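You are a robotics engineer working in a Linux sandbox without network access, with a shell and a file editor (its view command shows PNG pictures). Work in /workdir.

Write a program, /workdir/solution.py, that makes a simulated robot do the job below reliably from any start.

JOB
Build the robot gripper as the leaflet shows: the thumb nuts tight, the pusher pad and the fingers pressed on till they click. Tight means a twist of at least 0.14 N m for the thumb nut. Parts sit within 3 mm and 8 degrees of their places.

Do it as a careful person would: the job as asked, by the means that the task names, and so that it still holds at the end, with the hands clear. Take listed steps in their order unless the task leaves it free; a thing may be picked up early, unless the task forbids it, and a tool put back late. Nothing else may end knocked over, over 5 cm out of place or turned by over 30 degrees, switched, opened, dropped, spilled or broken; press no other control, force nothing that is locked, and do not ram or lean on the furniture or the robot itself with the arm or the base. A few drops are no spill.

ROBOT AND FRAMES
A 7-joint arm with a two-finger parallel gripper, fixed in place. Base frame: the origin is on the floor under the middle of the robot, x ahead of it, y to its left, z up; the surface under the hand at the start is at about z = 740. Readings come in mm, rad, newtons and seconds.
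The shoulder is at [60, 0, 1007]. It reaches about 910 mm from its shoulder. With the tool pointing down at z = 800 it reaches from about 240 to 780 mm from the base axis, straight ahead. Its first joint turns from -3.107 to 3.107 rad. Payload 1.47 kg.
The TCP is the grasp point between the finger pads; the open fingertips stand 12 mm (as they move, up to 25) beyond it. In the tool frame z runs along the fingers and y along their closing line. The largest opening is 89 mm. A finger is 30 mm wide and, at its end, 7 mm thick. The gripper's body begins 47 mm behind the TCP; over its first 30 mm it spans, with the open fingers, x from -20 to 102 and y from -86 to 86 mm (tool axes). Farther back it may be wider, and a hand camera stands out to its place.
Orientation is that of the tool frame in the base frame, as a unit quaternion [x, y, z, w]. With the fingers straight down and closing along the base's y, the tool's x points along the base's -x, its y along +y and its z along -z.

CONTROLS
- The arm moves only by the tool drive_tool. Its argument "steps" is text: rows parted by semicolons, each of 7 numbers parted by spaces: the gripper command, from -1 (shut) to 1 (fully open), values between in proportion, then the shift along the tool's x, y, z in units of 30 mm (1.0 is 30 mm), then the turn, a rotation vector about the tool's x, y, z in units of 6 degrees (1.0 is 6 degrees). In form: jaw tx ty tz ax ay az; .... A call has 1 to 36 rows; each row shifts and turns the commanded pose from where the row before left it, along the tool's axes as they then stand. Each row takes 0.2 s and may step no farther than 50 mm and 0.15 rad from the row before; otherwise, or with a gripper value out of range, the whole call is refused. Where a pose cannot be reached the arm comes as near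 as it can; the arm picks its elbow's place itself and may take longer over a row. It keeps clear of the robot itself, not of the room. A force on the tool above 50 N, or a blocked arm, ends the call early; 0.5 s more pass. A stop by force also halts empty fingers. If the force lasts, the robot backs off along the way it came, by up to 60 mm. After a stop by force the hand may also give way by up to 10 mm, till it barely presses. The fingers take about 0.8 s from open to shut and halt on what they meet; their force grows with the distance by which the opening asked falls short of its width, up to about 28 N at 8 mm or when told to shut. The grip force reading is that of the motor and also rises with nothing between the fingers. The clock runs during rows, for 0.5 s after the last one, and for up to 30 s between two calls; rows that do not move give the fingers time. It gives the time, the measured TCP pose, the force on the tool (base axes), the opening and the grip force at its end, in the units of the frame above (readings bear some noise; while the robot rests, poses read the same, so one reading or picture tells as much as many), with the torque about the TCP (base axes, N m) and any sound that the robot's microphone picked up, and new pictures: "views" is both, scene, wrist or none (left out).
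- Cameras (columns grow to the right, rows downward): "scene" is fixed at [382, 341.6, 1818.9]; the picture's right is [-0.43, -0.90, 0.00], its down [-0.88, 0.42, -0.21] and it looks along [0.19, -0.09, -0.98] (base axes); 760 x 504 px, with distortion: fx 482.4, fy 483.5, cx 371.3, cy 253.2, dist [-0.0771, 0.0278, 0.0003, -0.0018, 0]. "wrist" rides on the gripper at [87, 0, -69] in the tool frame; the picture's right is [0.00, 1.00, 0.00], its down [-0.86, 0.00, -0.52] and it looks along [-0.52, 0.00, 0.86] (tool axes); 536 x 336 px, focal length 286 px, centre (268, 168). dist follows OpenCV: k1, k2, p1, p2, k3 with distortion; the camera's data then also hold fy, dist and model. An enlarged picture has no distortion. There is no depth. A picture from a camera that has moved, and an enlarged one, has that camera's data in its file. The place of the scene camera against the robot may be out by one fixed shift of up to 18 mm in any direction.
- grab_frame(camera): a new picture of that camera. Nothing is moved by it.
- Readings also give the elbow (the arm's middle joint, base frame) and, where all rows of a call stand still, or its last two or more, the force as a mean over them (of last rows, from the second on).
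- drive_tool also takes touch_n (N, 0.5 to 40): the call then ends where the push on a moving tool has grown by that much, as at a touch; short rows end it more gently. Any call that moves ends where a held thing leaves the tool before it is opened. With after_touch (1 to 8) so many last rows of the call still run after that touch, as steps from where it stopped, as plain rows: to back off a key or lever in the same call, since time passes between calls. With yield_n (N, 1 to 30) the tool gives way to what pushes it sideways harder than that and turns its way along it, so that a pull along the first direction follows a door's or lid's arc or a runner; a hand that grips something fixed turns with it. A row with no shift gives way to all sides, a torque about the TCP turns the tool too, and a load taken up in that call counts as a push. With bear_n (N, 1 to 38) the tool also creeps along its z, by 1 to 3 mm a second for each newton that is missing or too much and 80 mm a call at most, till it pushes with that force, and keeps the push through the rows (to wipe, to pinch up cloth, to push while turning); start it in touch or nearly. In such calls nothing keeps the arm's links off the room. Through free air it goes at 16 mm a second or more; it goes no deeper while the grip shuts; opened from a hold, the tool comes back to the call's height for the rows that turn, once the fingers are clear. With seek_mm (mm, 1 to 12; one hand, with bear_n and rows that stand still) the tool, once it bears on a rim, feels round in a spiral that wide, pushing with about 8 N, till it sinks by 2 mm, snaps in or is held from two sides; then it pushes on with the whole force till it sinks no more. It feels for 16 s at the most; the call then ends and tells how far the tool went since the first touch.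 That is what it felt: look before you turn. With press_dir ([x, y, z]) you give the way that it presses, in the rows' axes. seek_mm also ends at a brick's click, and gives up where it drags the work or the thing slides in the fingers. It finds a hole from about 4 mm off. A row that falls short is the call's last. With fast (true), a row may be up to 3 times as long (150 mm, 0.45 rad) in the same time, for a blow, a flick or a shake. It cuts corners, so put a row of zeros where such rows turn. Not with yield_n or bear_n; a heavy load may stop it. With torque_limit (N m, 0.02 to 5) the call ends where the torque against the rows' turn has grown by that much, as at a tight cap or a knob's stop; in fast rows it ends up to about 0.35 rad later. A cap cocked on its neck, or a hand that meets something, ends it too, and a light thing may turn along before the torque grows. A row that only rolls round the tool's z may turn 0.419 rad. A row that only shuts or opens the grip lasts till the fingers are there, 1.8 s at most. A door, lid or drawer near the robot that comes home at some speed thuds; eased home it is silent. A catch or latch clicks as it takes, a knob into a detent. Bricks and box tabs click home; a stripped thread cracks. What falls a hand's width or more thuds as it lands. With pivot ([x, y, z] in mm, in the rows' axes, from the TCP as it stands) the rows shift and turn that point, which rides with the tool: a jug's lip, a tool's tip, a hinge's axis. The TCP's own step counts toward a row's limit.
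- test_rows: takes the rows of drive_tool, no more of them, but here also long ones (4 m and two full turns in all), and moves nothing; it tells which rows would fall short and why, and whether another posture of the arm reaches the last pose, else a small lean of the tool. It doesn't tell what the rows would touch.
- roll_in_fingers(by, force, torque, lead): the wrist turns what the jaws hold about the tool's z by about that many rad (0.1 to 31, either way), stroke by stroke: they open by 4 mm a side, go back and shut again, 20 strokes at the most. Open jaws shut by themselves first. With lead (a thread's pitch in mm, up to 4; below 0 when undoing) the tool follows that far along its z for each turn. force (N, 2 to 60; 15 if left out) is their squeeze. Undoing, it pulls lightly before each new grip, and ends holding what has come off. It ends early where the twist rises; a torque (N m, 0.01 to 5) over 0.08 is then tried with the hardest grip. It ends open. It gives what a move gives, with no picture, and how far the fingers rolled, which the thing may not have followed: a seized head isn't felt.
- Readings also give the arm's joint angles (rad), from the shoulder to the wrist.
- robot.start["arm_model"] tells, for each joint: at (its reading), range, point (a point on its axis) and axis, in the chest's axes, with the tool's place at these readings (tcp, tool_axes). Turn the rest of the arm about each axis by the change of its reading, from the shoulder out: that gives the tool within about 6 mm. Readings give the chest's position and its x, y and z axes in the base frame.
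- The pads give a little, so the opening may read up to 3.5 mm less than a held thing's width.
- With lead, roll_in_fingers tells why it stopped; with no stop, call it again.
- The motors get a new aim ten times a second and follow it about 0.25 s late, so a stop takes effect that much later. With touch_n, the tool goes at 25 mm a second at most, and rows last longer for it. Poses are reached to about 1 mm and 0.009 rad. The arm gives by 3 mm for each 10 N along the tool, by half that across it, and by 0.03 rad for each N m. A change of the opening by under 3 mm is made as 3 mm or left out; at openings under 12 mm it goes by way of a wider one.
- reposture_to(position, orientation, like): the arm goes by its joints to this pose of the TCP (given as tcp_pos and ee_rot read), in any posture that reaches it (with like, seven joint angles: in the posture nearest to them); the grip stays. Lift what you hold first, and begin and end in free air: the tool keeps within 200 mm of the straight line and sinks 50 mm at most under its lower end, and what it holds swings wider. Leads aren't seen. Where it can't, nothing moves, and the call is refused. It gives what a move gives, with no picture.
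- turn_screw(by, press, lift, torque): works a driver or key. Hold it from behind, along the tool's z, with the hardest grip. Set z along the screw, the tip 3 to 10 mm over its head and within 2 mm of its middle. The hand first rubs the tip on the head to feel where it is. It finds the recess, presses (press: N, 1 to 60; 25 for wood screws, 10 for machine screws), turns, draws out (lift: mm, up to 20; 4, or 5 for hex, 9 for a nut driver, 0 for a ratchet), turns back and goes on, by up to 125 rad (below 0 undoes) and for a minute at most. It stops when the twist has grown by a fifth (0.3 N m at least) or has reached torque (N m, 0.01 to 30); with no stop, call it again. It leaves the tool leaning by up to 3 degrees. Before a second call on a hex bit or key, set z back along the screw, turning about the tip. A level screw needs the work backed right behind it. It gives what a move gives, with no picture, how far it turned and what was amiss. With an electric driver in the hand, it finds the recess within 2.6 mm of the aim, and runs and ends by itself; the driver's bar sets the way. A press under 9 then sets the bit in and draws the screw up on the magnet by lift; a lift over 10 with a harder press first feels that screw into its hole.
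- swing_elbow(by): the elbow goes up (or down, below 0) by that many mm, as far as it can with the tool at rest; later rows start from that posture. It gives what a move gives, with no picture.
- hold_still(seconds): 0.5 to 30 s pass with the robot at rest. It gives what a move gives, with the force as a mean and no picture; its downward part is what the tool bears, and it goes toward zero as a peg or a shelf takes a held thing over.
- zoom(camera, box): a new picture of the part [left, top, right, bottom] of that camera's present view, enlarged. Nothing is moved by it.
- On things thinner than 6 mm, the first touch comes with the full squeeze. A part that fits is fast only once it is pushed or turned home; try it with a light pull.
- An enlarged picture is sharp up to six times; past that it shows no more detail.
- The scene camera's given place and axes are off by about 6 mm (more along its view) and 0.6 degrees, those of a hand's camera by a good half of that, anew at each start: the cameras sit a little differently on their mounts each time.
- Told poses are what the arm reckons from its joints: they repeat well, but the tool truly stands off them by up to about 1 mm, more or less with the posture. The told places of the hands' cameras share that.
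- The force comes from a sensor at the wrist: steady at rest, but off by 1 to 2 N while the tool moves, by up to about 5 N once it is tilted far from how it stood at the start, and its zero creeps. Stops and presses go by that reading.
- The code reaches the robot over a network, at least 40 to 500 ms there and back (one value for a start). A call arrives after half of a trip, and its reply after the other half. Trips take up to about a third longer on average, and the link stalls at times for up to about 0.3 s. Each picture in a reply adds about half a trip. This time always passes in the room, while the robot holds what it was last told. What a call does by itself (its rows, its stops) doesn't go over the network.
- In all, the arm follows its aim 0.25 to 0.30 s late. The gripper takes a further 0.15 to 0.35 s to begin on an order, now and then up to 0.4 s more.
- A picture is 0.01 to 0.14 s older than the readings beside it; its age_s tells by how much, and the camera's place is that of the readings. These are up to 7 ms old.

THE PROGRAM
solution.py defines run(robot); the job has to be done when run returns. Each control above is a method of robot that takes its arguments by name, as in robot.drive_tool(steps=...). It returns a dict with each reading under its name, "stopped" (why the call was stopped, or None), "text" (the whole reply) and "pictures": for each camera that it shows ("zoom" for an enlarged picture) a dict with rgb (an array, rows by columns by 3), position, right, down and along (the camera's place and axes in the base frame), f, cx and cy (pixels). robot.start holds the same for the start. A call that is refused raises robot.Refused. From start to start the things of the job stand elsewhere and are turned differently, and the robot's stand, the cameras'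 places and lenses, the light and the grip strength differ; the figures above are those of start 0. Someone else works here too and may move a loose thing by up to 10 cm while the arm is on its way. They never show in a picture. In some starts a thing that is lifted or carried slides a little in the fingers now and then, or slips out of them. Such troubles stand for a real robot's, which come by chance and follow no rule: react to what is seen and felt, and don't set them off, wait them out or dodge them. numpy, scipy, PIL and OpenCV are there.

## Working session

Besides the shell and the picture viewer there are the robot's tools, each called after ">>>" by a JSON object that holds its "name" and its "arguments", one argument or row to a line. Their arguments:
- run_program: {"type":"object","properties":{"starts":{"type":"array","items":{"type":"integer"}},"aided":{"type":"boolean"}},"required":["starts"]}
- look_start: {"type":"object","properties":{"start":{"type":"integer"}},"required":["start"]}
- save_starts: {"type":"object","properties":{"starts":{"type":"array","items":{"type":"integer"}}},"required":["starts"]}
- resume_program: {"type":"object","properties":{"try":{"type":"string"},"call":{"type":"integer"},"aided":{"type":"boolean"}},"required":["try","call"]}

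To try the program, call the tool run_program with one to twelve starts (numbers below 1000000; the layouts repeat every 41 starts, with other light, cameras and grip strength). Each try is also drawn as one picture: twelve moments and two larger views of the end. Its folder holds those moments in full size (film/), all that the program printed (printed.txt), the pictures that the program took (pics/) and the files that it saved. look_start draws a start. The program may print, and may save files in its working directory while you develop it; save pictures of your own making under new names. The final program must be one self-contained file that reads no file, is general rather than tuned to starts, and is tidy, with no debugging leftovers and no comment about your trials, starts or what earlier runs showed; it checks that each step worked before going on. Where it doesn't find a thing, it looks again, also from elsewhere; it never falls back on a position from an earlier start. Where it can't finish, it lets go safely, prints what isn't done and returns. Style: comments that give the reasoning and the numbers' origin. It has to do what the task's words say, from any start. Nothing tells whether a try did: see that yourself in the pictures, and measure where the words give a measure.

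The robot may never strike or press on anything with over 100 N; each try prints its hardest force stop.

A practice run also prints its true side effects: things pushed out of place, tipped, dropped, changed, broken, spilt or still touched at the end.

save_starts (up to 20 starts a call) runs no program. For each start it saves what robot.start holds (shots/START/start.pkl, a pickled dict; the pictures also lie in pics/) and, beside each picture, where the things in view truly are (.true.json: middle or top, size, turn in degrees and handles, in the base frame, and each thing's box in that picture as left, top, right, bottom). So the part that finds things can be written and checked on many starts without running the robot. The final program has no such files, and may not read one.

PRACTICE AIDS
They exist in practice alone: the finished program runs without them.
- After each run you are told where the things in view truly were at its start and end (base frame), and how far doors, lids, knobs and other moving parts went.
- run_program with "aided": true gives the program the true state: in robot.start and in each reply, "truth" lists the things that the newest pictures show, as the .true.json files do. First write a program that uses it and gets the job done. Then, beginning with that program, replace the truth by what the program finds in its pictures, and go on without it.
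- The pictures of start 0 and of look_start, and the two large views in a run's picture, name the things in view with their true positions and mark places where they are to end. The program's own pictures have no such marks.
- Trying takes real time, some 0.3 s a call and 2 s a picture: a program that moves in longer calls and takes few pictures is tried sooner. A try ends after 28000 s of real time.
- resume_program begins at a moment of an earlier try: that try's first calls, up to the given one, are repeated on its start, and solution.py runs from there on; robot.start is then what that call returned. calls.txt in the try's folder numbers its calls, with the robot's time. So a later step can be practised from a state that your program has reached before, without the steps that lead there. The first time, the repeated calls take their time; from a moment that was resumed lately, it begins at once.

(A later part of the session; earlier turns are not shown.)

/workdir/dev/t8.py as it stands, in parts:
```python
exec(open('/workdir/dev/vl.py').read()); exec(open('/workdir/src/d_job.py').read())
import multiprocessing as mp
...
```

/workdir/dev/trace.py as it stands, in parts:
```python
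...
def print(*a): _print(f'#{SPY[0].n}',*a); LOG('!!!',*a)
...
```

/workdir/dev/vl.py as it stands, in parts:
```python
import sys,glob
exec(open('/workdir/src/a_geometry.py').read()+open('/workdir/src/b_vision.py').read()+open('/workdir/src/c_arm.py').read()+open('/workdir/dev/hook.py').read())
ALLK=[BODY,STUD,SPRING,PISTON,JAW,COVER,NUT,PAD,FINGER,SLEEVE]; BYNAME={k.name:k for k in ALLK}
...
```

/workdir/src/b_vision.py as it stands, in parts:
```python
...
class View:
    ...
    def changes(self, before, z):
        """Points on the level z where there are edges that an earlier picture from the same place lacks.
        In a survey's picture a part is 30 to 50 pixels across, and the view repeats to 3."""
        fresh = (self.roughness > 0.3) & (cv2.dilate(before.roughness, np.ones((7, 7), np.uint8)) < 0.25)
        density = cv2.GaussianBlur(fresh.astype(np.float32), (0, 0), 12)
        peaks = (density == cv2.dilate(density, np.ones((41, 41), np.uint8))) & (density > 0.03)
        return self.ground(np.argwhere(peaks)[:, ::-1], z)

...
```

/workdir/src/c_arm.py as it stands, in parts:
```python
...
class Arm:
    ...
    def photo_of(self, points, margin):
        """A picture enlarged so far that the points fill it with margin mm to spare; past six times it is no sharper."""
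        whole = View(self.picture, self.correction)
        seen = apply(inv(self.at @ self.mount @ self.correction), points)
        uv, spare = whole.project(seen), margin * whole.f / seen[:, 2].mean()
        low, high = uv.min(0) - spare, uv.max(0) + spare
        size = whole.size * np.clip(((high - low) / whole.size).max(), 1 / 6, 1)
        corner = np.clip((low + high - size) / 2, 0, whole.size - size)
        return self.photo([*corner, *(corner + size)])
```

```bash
# A survey covers the bench within the arm's reach with tiles of about 380 x 240 mm that overlap by a third.
TILES = ((430, (42, 6, -30)), (575, (-32, -7, 19, 45)), (715, (42, 19, -4, -27)))   # radius from the shoulder, bearings
TILE_BOX = (100, 0, 436, 210)       # the part of the picture above the open fingers
HIGH = 1000.0       # with the TCP here the hand may lean and turn freely above the finished gripper (z = 860)
BOARD = 20.0        # thickness of the boards on which the parts are laid out
PLAY = 9.0          # the fingers open this much wider than a part: clear of it, but not into its neighbours
AJAR = 60.0         # opened so far, the fingers hide nothing that is under the TCP
# Where a part doesn't go in, it is tried this far aside (tool x, y). The fits leave 0.4 to 0.9 mm of play,
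# and the pictures tell less along the tool's x, which the camera sees at a slant.
SIDE_STEPS = ((0, 0), (0.9, 0), (-0.9, 0), (0, 0.6), (0, -0.6), (0.9, 0.6), (-0.9, -0.6), (0.9, -0.6), (-0.9, 0.6))
TRIES = 8           # for each step: enough for a few slips and for standing a part up


class Job:
    def __init__(self, robot):
        self.robot, self.arm = robot, Arm(robot)
        self.steps = leaflet()
        self.table = 740.0          # as the task gives it, till it is measured
        self.body = None
        self.calibrated = False
        self.first, self.tiles = [], []     # the views of the first survey and of the last
        self.leads, self.emptied = {}, []   # what the last survey shows, and the places emptied since
        self.held = self.origin = None      # the held part in the tool's frame, and where it stood

    # ---- finding

    def overlook(self, radius, azimuth):
        """Leaning by 20 degrees, the hand has its camera look almost straight down, from 420 mm above the bench."""
        self.arm.go(hand(SHOULDER + apply(pose(yaw=azimuth), (min(radius, 720) - 58, 0, 58)), azimuth, 20))

    def overlook_at(self, T):
        self.arm.rise(HIGH)
        self.arm.set_opening(FULLY_OPEN)
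        self.overlook(apart(T, pose(SHOULDER)), bearing(T))

    def survey(self, shift=0):
        """Takes the tiles; shifted ones lie between the others, so that a thing is seen from elsewhere."""
        self.arm.rise(HIGH)
        self.arm.unwind(hand(SHOULDER + apply(pose(yaw=20), (380, 0, 58)), 20, 20))
        self.arm.set_opening(FULLY_OPEN)
        self.tiles, self.leads, self.emptied = [], {}, []
        for radius, azimuths in TILES:
            for azimuth in azimuths:
                self.overlook(radius - 6 * abs(shift), azimuth + shift)
                self.tiles.append(self.arm.photo(TILE_BOX))
        self.first = self.first or self.tiles

    def shape_of(self, kind):
        return self.assembly() if kind is BODY else kind.shape

    def sightings(self, kind, level):
        """Those of the last survey, one for each place (no two parts' middles are within 15 mm). The sure ones
        come first, and of them the nearest to the body, so that a part isn't carried over its fellows."""
        if (kind, level) not in self.leads:
            found = [s for tile in self.tiles for s in tile.search(kind, self.shape_of(kind), self.table + level)]
            found = [s for s in found if s is best_of(o for o in found if apart(o.pose, s.pose) < 15)]
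            self.leads[kind, level] = sorted((s for s in found if s.support > LIKELY), key=lambda s: (
                max(SURE - s.support, 0), -s.support if kind is BODY else apart(s.pose, self.body)))
        return self.leads[kind, level]

    def examine(self, kind, T, margin):
        """(view, sighting) of a thing that a survey has placed at T, which it does to about 5 mm."""
        view = self.arm.photo_of(kind.box(T), margin)
        sigma = (3, 3, 0 if self.calibrated else 0.7, 0, 0, 5)
        return view, best_of(view.locate(kind, self.shape_of(kind), W, 8, sigma) for W in kind.look_alikes(T))

    def loose_ones(self, kind):
        """Poses at which the last survey shows one on a board or on the bench; a doubtful one gets a closer look."""
        tried = []
        for level in (0,) if kind is BODY else (BOARD, 0):
            for T, support in self.sightings(kind, level):
                fitted = kind is not BODY and apart(T, self.body) < BODY.radius + 8
                if fitted or any(apart(T, E) < 15 for E in tried + self.emptied):
                    continue
                T = raised(T, self.table + level - T[2, 3])
                if support < SURE:
                    self.overlook_at(T)
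                    T, support = self.examine(kind, T, 12)[1]
                if support > LIKELY:
                    tried.append(T)
                    yield T

    def candidates(self, kind):
        """Goes through the survey at hand and then, for as long as the caller asks, three new ones."""
        yield from self.loose_ones(kind)
        for shift in (0, 10, -10):
            self.survey(shift)
            if kind.rests and not shift:
                self.check_strays(kind)
            yield from self.loose_ones(kind)

    def calibrate(self, body):
        """Measures the body's pose, the bench's height and the camera's error together. Seen from one place
        they can't be told apart, but the camera's error turns and leans with the hand."""
        arm, views, matches = self.arm, [], []
        x = np.zeros(12)        # the nudges of the camera and of the body
        # The camera is told to about 3 mm and 0.4 degrees, worse along its view; the body stands level.
        sigma = (3, 3, 6, 0.4, 0.4, 0.4, 10, 10, 1.5, 0.1, 0.1, 5)
        for turn, lean in ((0, 30), (0, 0), (110, 0), (-110, 0)):
            now = body @ nudge(x[6:])
            arm.go(hand(apply(now, (0, 0, 64)), bearing(body) + turn, lean) @ pose((5, 0, -105)))
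            view = arm.photo_of(apply(now, around(BODY.radius, 64)), 12)
            seen = view.locate(BODY, BODY.shape, now, 12, (10, 10, 6, 0, 0, 5))
            seen = view.fit(BODY.shape, seen.pose, (3, 3, 3, 1, 1, 1))
            if seen.support < CLEAR:
                raise Setback("the body isn't where it was seen")
            views.append(view)
            matches.append(view.match(BODY.shape, seen.pose, 2.5))
            for scale in (50, 10, 2, 0.7, 0.5):
                x = solve(matches, lambda x: [(v, inv(v.told @ nudge(x[:6])) @ body @ nudge(x[6:])) for v in views],
                          sigma, x, scale)
            arm.correction = nudge(x[:6])
        body = body @ nudge(x[6:])
        for view in views:
            view.camera = view.told @ arm.correction
            if view.support(BODY.shape, body) < 0.2:       # one pose has to suit all four views, however loosely
                arm.correction = np.eye(4)
                raise Setback("the body was moved between two views")
        self.body, self.table, self.calibrated = pose(body[:3, 3], yaw_of(body)), body[2, 3], True
        self.leads = {}
        for tile in self.tiles:
            tile.camera = tile.told @ arm.correction

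    def find_body(self):
        for T in self.candidates(BODY):
            try:
                if self.calibrated:
                    self.body = T
                    self.stand_over(raised(T, 64))
                    self.see_assembly()
                else:
                    self.calibrate(T)
                return
            except Setback:
                self.body = None
        raise DeadEnd("the body wasn't found")

    # ---- the assembly so far

    def assembly(self):
        shape = Shape().include(BODY.shape, pose())
        for step in self.steps:
            if step.done and step.kind is not SPRING:
                shape.include(fitted_cover_shape() if step.kind is COVER else step.kind.shape, step.place)
        return shape

    def top(self):
        return self.table + max([BODY.height] + [s.place[2, 3] + s.kind.height for s in self.steps if s.done])

    def travel(self, goal, floor=None):
        """To the goal; on the way the TCP stays above floor, or so high that the fingertips clear the assembly
        by 20 mm."""
        floor = floor or self.top() + 45
        self.arm.go(lifted(self.arm.aim, floor), lifted(goal, floor), goal)
        if norm(self.arm.at[:3, 3] - goal[:3, 3]) > 5:
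            raise Setback("the arm fell short of its goal")

    def stand_over(self, T):
        """With empty fingers above a place on the assembly, so high that the camera has the whole top in view."""
        self.arm.set_opening(AJAR)
        self.travel(hand((*T[:2, 3], max(self.top() + 60, T[2, 3] + 90)), bearing(T)))

    def in_the_way(self):
        return [(self.arm.load.shape, self.arm.at @ self.held)] if self.arm.load else []

    def see_assembly(self):
        """Measures the body's pose anew: it stands loose, and slides under about 7 N."""
        view = self.arm.photo_of(apply(self.body, around(BODY.radius, 66)), 3)
        body = pose((*self.body[:2, 3], self.table), yaw_of(self.body))
        seen = view.locate(BODY, self.assembly(), body, 5, (2, 2, 0.3, 0, 0, 2), self.in_the_way())
        if seen.support < CHANCE:
            self.body = None
            raise Setback("the body isn't where it was")
        self.body = seen.pose

    def see_on_assembly(self, kind, T, sigma):
        view = self.arm.photo_of(kind.box(T), 5)
        others = [(s.kind.shape, self.body @ s.place) for s in self.steps if s.done and s.kind not in (kind, SPRING)]
        if kind is not STUD:
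            others.append((BODY.shape, self.body))
        return view.locate(kind, kind.shape, T, 3, sigma, self.in_the_way() + others)

    def seat_of(self, step):
        """The step's seat as the pictures show it now. The hosts have about 1 mm of play, so each is looked at."""
        self.see_assembly()
        host = self.body @ step.host_place
        if step.host is not BODY:
            seen = self.see_on_assembly(step.host, host, (1, 1, 0.3, 0, 0, 1))
            if seen.support > LIKELY:
                host = seen.pose
        return host @ step.seat

    def sits(self, kind, T, slack=3):
        """Whether the part is seen at T, within slack in height. The job allows 3 mm and 8 degrees. Sideways
        the fits hold a part closer than that, and the bound only has to take in the picture's own error."""
        seen = self.see_on_assembly(kind, T, (1 if kind is JAW else 0.5, 0.5, 2, 0, 0, 2))     # a jaw can slide
        off = twist(inv(T) @ seen.pose)
        return seen.support > LIKELY and norm(off[:2]) < 3.5 and abs(off[2]) < slack and abs(off[5]) < 5

    # ---- taking a part

    def plan(self, step, T, view=None):
        """(tool pose at the part, the part's pose in the tool, its turn on the seat), or None if out of reach.

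        The hand leans no more than its reach needs. Of the grips that are left it takes the one with the least
        turn of the wrist, unless the view shows something where the fingers would come down."""
        kind, seat = step.kind, self.body @ step.place
        turns = [pose(yaw=yaw) for yaw in np.arange(0, 360, kind.period or 360)]
        for lean in np.arange(0, 41, 5):
            options = []
            for side, tilt in grid((0, 180), (lean, -lean) if kind.period == 360 else lean):
                # Leaning fingers (15 mm to each side) hold the part nearer their low corner, so that it dips less.
                shift = -7 * np.clip(tilt / 10, -1, 1)
                height = max(kind.tips, kind.floor + (15 - abs(shift)) * np.sin(np.radians(lean)))
                grip = (hand((kind.middle, 0, height), side + 90 * (kind is COVER), tilt)
                        @ pose((-shift, 0, -tip_reach(kind.width))))
                turn = min(turns, key=lambda turn: abs(wrist_turn(seat @ turn @ grip)))
                place = seat @ turn @ grip
                if kind.period:
                    picks = [T @ other @ grip for other in turns]
                else:
                    picks = [pose(T[:3, 3], bearing(T) - side + yaw) @ grip for yaw in span(90, 30)]
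                for pick in picks:
                    if all(map(in_reach, (pick, raised(pick, 30), place, raised(place, 80)))):
                        cost = max(abs(wrist_turn(pick)), abs(wrist_turn(place))) + 0.1 * abs(wrist_turn(pick))
                        if view and not kind.period and kind is not PISTON:     # the piston is held high up
                            # Shadows make up to 4 % of clutter; 10 % more outweighs any turn.
                            cost += 2000 * max(0.0, view.clutter(kind, T, pick) - 0.04)
                        options.append((cost, pick, inv(grip), turn))
            if options:
                return min(options, key=lambda option: option[0])[1:]
        return None

    def approach(self, kind, T, pick):
        """Takes a close look at the part from 70 mm short of the grip, where the fingers clear the tallest part.
        For a round one, which can be gripped any way round, the view takes in the ground about it."""
        self.arm.set_opening(kind.width + PLAY)
        self.travel(pick @ pose((0, 0, -70)))
        return self.examine(kind, T, 12 if kind.period else 24)

    def take(self, kind, pick, held):
        """Comes down on a part, grips it and lifts it clear. 5 N is a touch: the force reads 2 N off in motion."""
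        arm = self.arm
        if abs(wrist_turn(pick) - wrist_turn(arm.aim)) > 20:
            arm.go(pick @ pose((0, 0, -70)))
        if arm.go(pick @ pose((0, 0, -30)), pick, step=10, touch_n=5):
            arm.grip(0)
            if arm.grips(kind):
                arm.load, self.origin = kind, pick @ held
                # The pads centre and square the part; the rest of the arm's miss stays in the grip.
                self.held = nudge(twist(inv(arm.at) @ pick) * (1, 0, 1, 0, 1, 0)) @ held
                arm.go(raised(pick, 30), step=15)       # straight up, as the spring stands over a dowel
                return
            arm.grip(kind.width + PLAY)
        arm.go(pick @ pose((0, 0, -70)))
        raise Setback(f"the fingers didn't get the {kind.name}")

    def fetch(self, step):
        """Finds the step's part and lifts it. Returns how it is to be turned on its seat."""
        kind = step.kind
        for T in self.candidates(kind):
            if plan := self.plan(step, T):
                view, (T, support) = self.approach(kind, T, plan[0])
                if support > LIKELY and (plan := self.plan(step, T, view)):
                    pick, held, turn = plan
                    self.take(kind, pick, held)
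                    self.emptied.append(T)
                    return turn
        raise DeadEnd(f"no {kind.name} was found within reach")

    def let_go(self):
        arm, kind = self.arm, self.arm.load
        arm.go(arm.at)      # takes the load off, so that the hand doesn't spring forward
        arm.load = None
        arm.grip(kind.width + (3 if kind is COVER else PLAY))   # beside the cover's boss stand the jaws' pins
        arm.go(raised(arm.aim, 25), step=12)

    def put_back(self):
        """Stands the held part where it came from or, if the arm doesn't get there, on what is under it."""
        arm, goal = self.arm, self.origin @ inv(self.held)
        with suppress(Setback):
            self.travel(raised(goal, 15), self.top() + 25 + goal[2, 3] - self.origin[2, 3])
        if arm.load:
            arm.sink(raised(arm.aim, goal[2, 3] - BOARD - 3 - arm.aim[2, 3]), 5, 2)
            self.let_go()

    # ---- parts that have fallen over

    def strays(self):
        """Where the last part was taken from, and where something has turned up since the first survey."""
        places = [] if self.origin is None else [pose(self.origin[:3, 3])]
        for before, tile in zip(self.first, self.tiles):
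            for T in map(pose, tile.changes(before, self.table + BOARD + 10)):
                in_view = tile.sees([T[:3, 3]], [(self.assembly(), self.body)])[0]
                # The assembly and its shadow change, too. One close look takes in 30 mm to each side.
                if in_view and apart(T, self.body) > 90 and all(apart(T, P) > 30 for P in places):
                    places.append(T)
        return places

    def check_strays(self, kind):
        """Looks closely at each stray, and stands it up if it looks more like a fallen part than an upright one."""
        levels = (self.table + BOARD, self.table)
        for T in self.strays():
            self.overlook_at(T)
            view = self.arm.photo_of(apply(T, around(kind.height / 2 + 30, 0)), 0)
            upright = [s.support for other in {step.kind for step in self.steps if not step.done} for z in levels
                       for s in view.search(other, other.shape, z, 1) if apart(s.pose, T) < other.radius + 12]
            for way, W, support in view.readings(kind, T, levels)[:3]:
                if support > max([CLEAR, *upright]):
                    self.stand_up(way, pose((*W[:2, 3], min(levels, key=lambda z: abs(z - W[2, 3]))), yaw_of(W)))

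    def swing_over(self, T):
        """High above T, in a posture that leaves the joints room for an unusual turn or lean."""
        self.arm.rise(HIGH)
        self.arm.unwind(raised(T, HIGH - 40 - T[2, 3]))

    def stand_up(self, kind, guess):
        """If a close look bears out the guess, takes the fallen part and tips it up."""
        # The hand leans forward to take the part, so that it needn't lie flat to set it down.
        # The fingers' low corners stay 2 mm above the ground.
        grips = [hand((kind.middle, 0, 2 + 15 * np.sin(np.radians(lean))), 0, -lean)
                 @ pose((0, 0, -tip_reach(kind.width))) for lean in (20, 10)]
        poses = sorted((guess @ pose(yaw=yaw) for yaw in np.arange(0, 360, kind.period or 45)),
                       key=lambda T: abs(wrist_turn(T)))
        for grip, guess in itertools.product(grips, poses):
            if in_reach(guess @ grip):
                self.swing_over(guess @ grip)
                T, support = self.approach(kind, guess, guess @ grip)[1]
                # From above a part on the bench looks like one on a board; from this slant it then seems shifted.
                if support < LIKELY or apart(T, guess) > 4:
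                    return
                self.take(kind, T @ grip, inv(grip))
                self.tip_up(kind, T, grip)
                raise Setback(f"a {kind.name} had to be stood up")

    def tip_up(self, kind, T, grip):
        """Sets the held part down at T, tipped up by 75 degrees; from there it settles on its underside."""
        def outwards(P):
            return abs(bearing(P) - bearing(self.body))

        arm, tipped = self.arm, pose(pitch=-75)
        lowest = apply(tipped, [*kind.shape.points, apply(grip, (-15, 0, tip_reach(kind.width)))])[:, 2].min()
        puts = [pose(T[:3, 3] - (0, 0, lowest), bearing(T) + yaw) @ tipped @ grip for yaw in span(100, 20)]
        # Laid so flat, the wrist trails far behind the part. The room isn't known, so it has to stay on the
        # body's side, over ground that the arm has already crossed.
        puts = [P for P in puts if in_reach(P) and outwards(P @ pose((0, 0, -WRIST_BACK))) < outwards(T) + 10]
        for put in sorted(puts, key=lambda put: abs(stretch(put) - 480)):       # the elbow half bent, if it can be
            if arm.load:
                with suppress(Setback):
                    self.swing_over(put)
                    arm.sink(raised(put, 100), 10, 10)
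                    arm.sink(raised(put, -3), 4, 3)
                    if arm.at[2, 3] < put[2, 3] + 4:    # else the hand has met something this way round
                        self.let_go()

    # ---- putting a part on

    def see_held(self, doubt):
        """Measures how the part lies in the fingers. Between the pads it can only slide and swing, and the
        cover turn. One picture tells depth to about 1 mm only, so unless there is doubt a shift is put down
        to the likeliest cause, a slide down the fingers, of which the shortest grip outlasts 8 mm."""
        def look(T, trials, sigma):
            T = view.scan(kind.shape, T, trials, 0.6, axes=pads)
            return view.fit(kind.shape, T, sigma, 1.2, axes=pads)

        kind = self.arm.load
        view = self.arm.photo_of(kind.box(self.arm.at @ self.held), 8)
        T, pads, turns = view.tool @ self.held, view.tool @ pose((0, 0, 15)), kind is COVER
        seen = look(T, grid(0, span(0.6, 0.6), np.arange(-1.2, 8, 0.4), 0, 0, span(6 * turns, 0.5)),
                    (0.08, 0.3, 0.25, 0, 0.2, turns))
        if doubt or seen.support < CLEAR:
            slides = grid(span(6, 0.6), 0, np.arange(-4.2, 9, 0.6), 0, 0, span(6 * turns, 1))
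            other = best_of(look(pads @ pose(pitch=swing) @ inv(pads) @ T, slides, (1, 0.3, 1, 0, 1, turns))
                            for swing in span(24, 3))
            if other.support > seen.support + (0 if doubt else 0.15):   # the freer fit always gains a little
                seen = other
        if seen.support < CHANCE:
            raise Setback(f"the {kind.name} isn't seen in the fingers")
        self.held = inv(view.tool) @ seen.pose

    def insert(self, step, goal):
        """Lowers the held part towards the tool pose goal. Returns whether it went in."""
        arm = self.arm
        # Aiming 3.5 mm too deep makes a light push, by the arm's give. Not where the fingertips would touch.
        deepest = step.rest - (0 if step.kind in (SPRING, COVER) else 3.5)
        for side_step in SIDE_STEPS:
            aim = pose(apply(pose(yaw=heading_of(goal)), (*side_step, 0))) @ goal
            arm.go(raised(aim, step.lead_in + 8), raised(aim, step.lead_in + 3))
            # Gently at first: a part that stands on a rim swings in the fingers under about 10 N.
            arm.sink(raised(aim, deepest), 6, 2)
            if step.rest + 1.2 < arm.at[2, 3] - aim[2, 3] < step.guided:
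                arm.sink(raised(aim, deepest - 3), 16, 2)
            if arm.at[2, 3] - aim[2, 3] < step.rest + 2.3:      # on a rim it stands 3 mm higher at least
                return True
            arm.go(raised(aim, step.lead_in + 8))
        return False

    def bring(self, step):
        """Fetches the part and leaves it on its seat, which is returned. Part and seat are measured from one
        place, 25 mm above the assembly, so that the errors of the arm and the camera largely cancel."""
        kind, arm = step.kind, self.arm
        turn = self.fetch(step)
        for doubt in (False, True, True):
            seat = self.body @ step.place @ turn
            hover = raised(seat, self.top() + 25 - seat[2, 3]) @ inv(self.held)
            if kind is COVER:       # held right above the body it would hide it
                hover = pose(apply(pose(yaw=heading_of(hover)), (-90, 0, 0))) @ hover
            self.travel(hover, hover[2, 3])
            self.see_held(doubt)
            seat = self.seat_of(step)
            goal = seat @ turn @ inv(self.held)
            arm.go(raised(goal, self.top() + 25 - seat[2, 3]))
            if self.insert(step, goal):
                self.let_go()
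                arm.set_opening(AJAR)
                arm.go(raised(goal, 55))
                return seat
        raise Setback(f"the {kind.name} doesn't go in")

    # ---- making it fast

    def press_home(self, kind, T):
        """Presses on the part's top with shut fingers, harder each time, till it clicks."""
        arm = self.arm
        top = hand(apply(T, (-7 * (kind is FINGER), 0, kind.height + tip_reach(0))), heading_of(arm.aim))
        # A finger's post stands 7 mm off its middle and is 37 mm high: only a push that slants outwards
        # bears on both pins alike.
        slant = 0.15 * T[:3, 0] * (kind is FINGER)
        # The arm gives by 1 mm for about 1.6 N, so the depths below make 20 to 38 N; push fits need up to 30.
        # As it gives, the hand would drift away from the shoulder by 0.3 mm for each mm, so it aims inwards.
        way = apply(pose(yaw=bearing(top)), (-0.3, 0, -1)) + slant
        arm.set_opening(0)
        arm.go(raised(top, 30), raised(top, 3), step=8)
        for depth in (13, 17, 21, 24):
            if not arm.clicked:
                unloaded = np.array(arm.reading["ft_force"])
                arm.sink(pose(depth * way) @ top, 38, 1.5)
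                force = np.array(arm.reading["ft_force"]) - unloaded
                if force[2] > 10:   # next time gives way to most of what was felt sideways, beyond the slant
                    way[:2] += 0.75 * (force[:2] / force[2] + slant[:2])
                arm.go(raised(top, 3), step=6)
        arm.go(raised(top, 20))
        arm.set_opening(AJAR)
        arm.go(raised(top, 45))
        if not arm.clicked:
            raise Setback(f"the {kind.name} didn't click")

    def tighten(self, T):
        """Turns the nut that stands at T down its 1 mm thread till the twist is 0.2 N m: 0.14 and a margin."""
        arm = self.arm
        grip = hand(apply(T, (0, 0, 5 + tip_reach(NUT.width))), bearing(T))     # by the knurl, 4 to 14 mm up
        arm.set_opening(NUT.width + PLAY)
        arm.go(raised(grip, 25))
        stopped = None
        if arm.go(grip, step=5, touch_n=5):
            for _ in range(5):      # a call's 20 strokes make about 17 rad, and 6 mm of thread need 38
                stopped = stopped or arm.call(self.robot.roll_in_fingers, by=31, force=15, torque=0.2, lead=1.0)
            arm.aim = arm.at
        arm.set_opening(arm.opening)
        arm.go(raised(arm.aim, 60))
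        arm.set_opening(AJAR)
        arm.unwind(raised(grip, 55))
        if "torque asked" not in (stopped or ""):
            raise Setback(f"the {NUT.name} didn't get tight")

    # ---- the steps

    def attempt(self, step, again):
        """Does what is left of the step, and checks each part of it in a picture."""
        kind, seat = step.kind, None
        if self.body is None:
            self.find_body()
        # A nut may stand anywhere on its 6 mm of thread; the pad and a finger stand 1.5 mm proud till they click.
        lift, slack = (4, 6) if kind is NUT else (0, 3)
        snaps = kind in (PAD, FINGER)
        if again:       # the part may be on its seat already
            self.stand_over(self.body @ step.place)
            seat = self.seat_of(step)
        if seat is None or not self.sits(kind, raised(seat, lift), slack + 1.5 * snaps):
            self.arm.clicked = False
            seat = self.bring(step)
            if not self.sits(kind, raised(seat, lift), slack + 1.5 * snaps):
                raise Setback(f"the {kind.name} isn't on its seat")
        if kind is NUT:
            self.tighten(raised(seat, step.rest))
        elif snaps and not self.arm.clicked:
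            self.press_home(kind, seat)
        if (snaps or kind is NUT) and not self.sits(kind, seat):
            raise Setback(f"the {kind.name} isn't home")

    def complete(self, step):
        for again in range(TRIES):
            try:
                self.attempt(step, again)
                step.done = True
                return
            except Setback as setback:
                print(f"Setback: {setback}.")
                self.tiles, self.leads = [], {}     # things may have moved
                if self.arm.load:
                    with suppress(Setback):
                        self.put_back()
        raise DeadEnd(f"the {step.kind.name} couldn't be fitted")


def run(robot):
    job = Job(robot)
    try:
        for step in job.steps:
            job.complete(step)
        print("The gripper is built.")
    except DeadEnd as reason:       # the fingers are empty by then
        print(f"Stopped: {reason}. Not done:", ", ".join(step.kind.name for step in job.steps if not step.done))
    with suppress(Setback):
        job.arm.rise(HIGH)
E
cat src/[a-z]_*.py > /tmp/final.py; python3 -m pyflakes /tmp/final.py 2>&1 | head; awk 'length>120{print FILENAME": "FNR": "length}' src/*.py; wc -l /tmp/final.py; grep -n "Missing\|job.sink\|job.rise\|\.sink\b" dev/trace.py dev/hook.py dev/x[24].py
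```

```text
python3.13: No module named pyflakes
src/c_arm.py: 163: 121
1348 /tmp/final.py
dev/x2.py:23:        except (Setback,Missing) as e:
```

```bash
cd /workdir && python3 - <<'E'
def sub(p,a,b):
    s=open(p).read(); assert a in s,a; open(p,'w').write(s.replace(a,b))
sub('src/c_arm.py','A picture enlarged so far that the points fill it with margin mm to spare; past six times it is no sharper.','A picture that the points fill with margin mm to spare; enlarged past six times it would be no sharper.')
sub('src/d_job.py','a slide down the fingers, of which the shortest grip outlasts 8 mm."""','a slide down the fingers by up to 8 mm."""')
sub('src/d_job.py','(z = 860)','(z = 855)')
sub('src/b_vision.py','a part is 30 to 50 pixels','a part is 20 to 50 pixels')
E
python3 - <<'E'
import pickle,glob,cv2,numpy as np
for d in ['019_start8','019_start9','019_start12','019_start14','019_start16']:
    st=pickle.load(open(f'/workdir/runs/{d}/state01.pkl','rb'))
    rgb=st['tiles'][4]['rgb']; im=cv2.GaussianBlur(16*np.sqrt(rgb.astype(np.float32)+8),(0,0),0.8)
    gx,gy=(cv2.Sobel(im,cv2.CV_32F,*k,scale=1/8) for k in((1,0),(0,1)))
    print(d,np.percentile(np.sqrt((gx*gx+gy*gy).sum(2)),[25,50,75]).round(1))
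E
./mk.sh
```

```text
019_start8 [0.5 0.9 1.8]
019_start9 [0.7 1.2 2.1]
019_start12 [0.6 1.  1.7]
019_start14 [0.4 0.8 1.6]
019_start16 [0.4 0.7 1.6]
```

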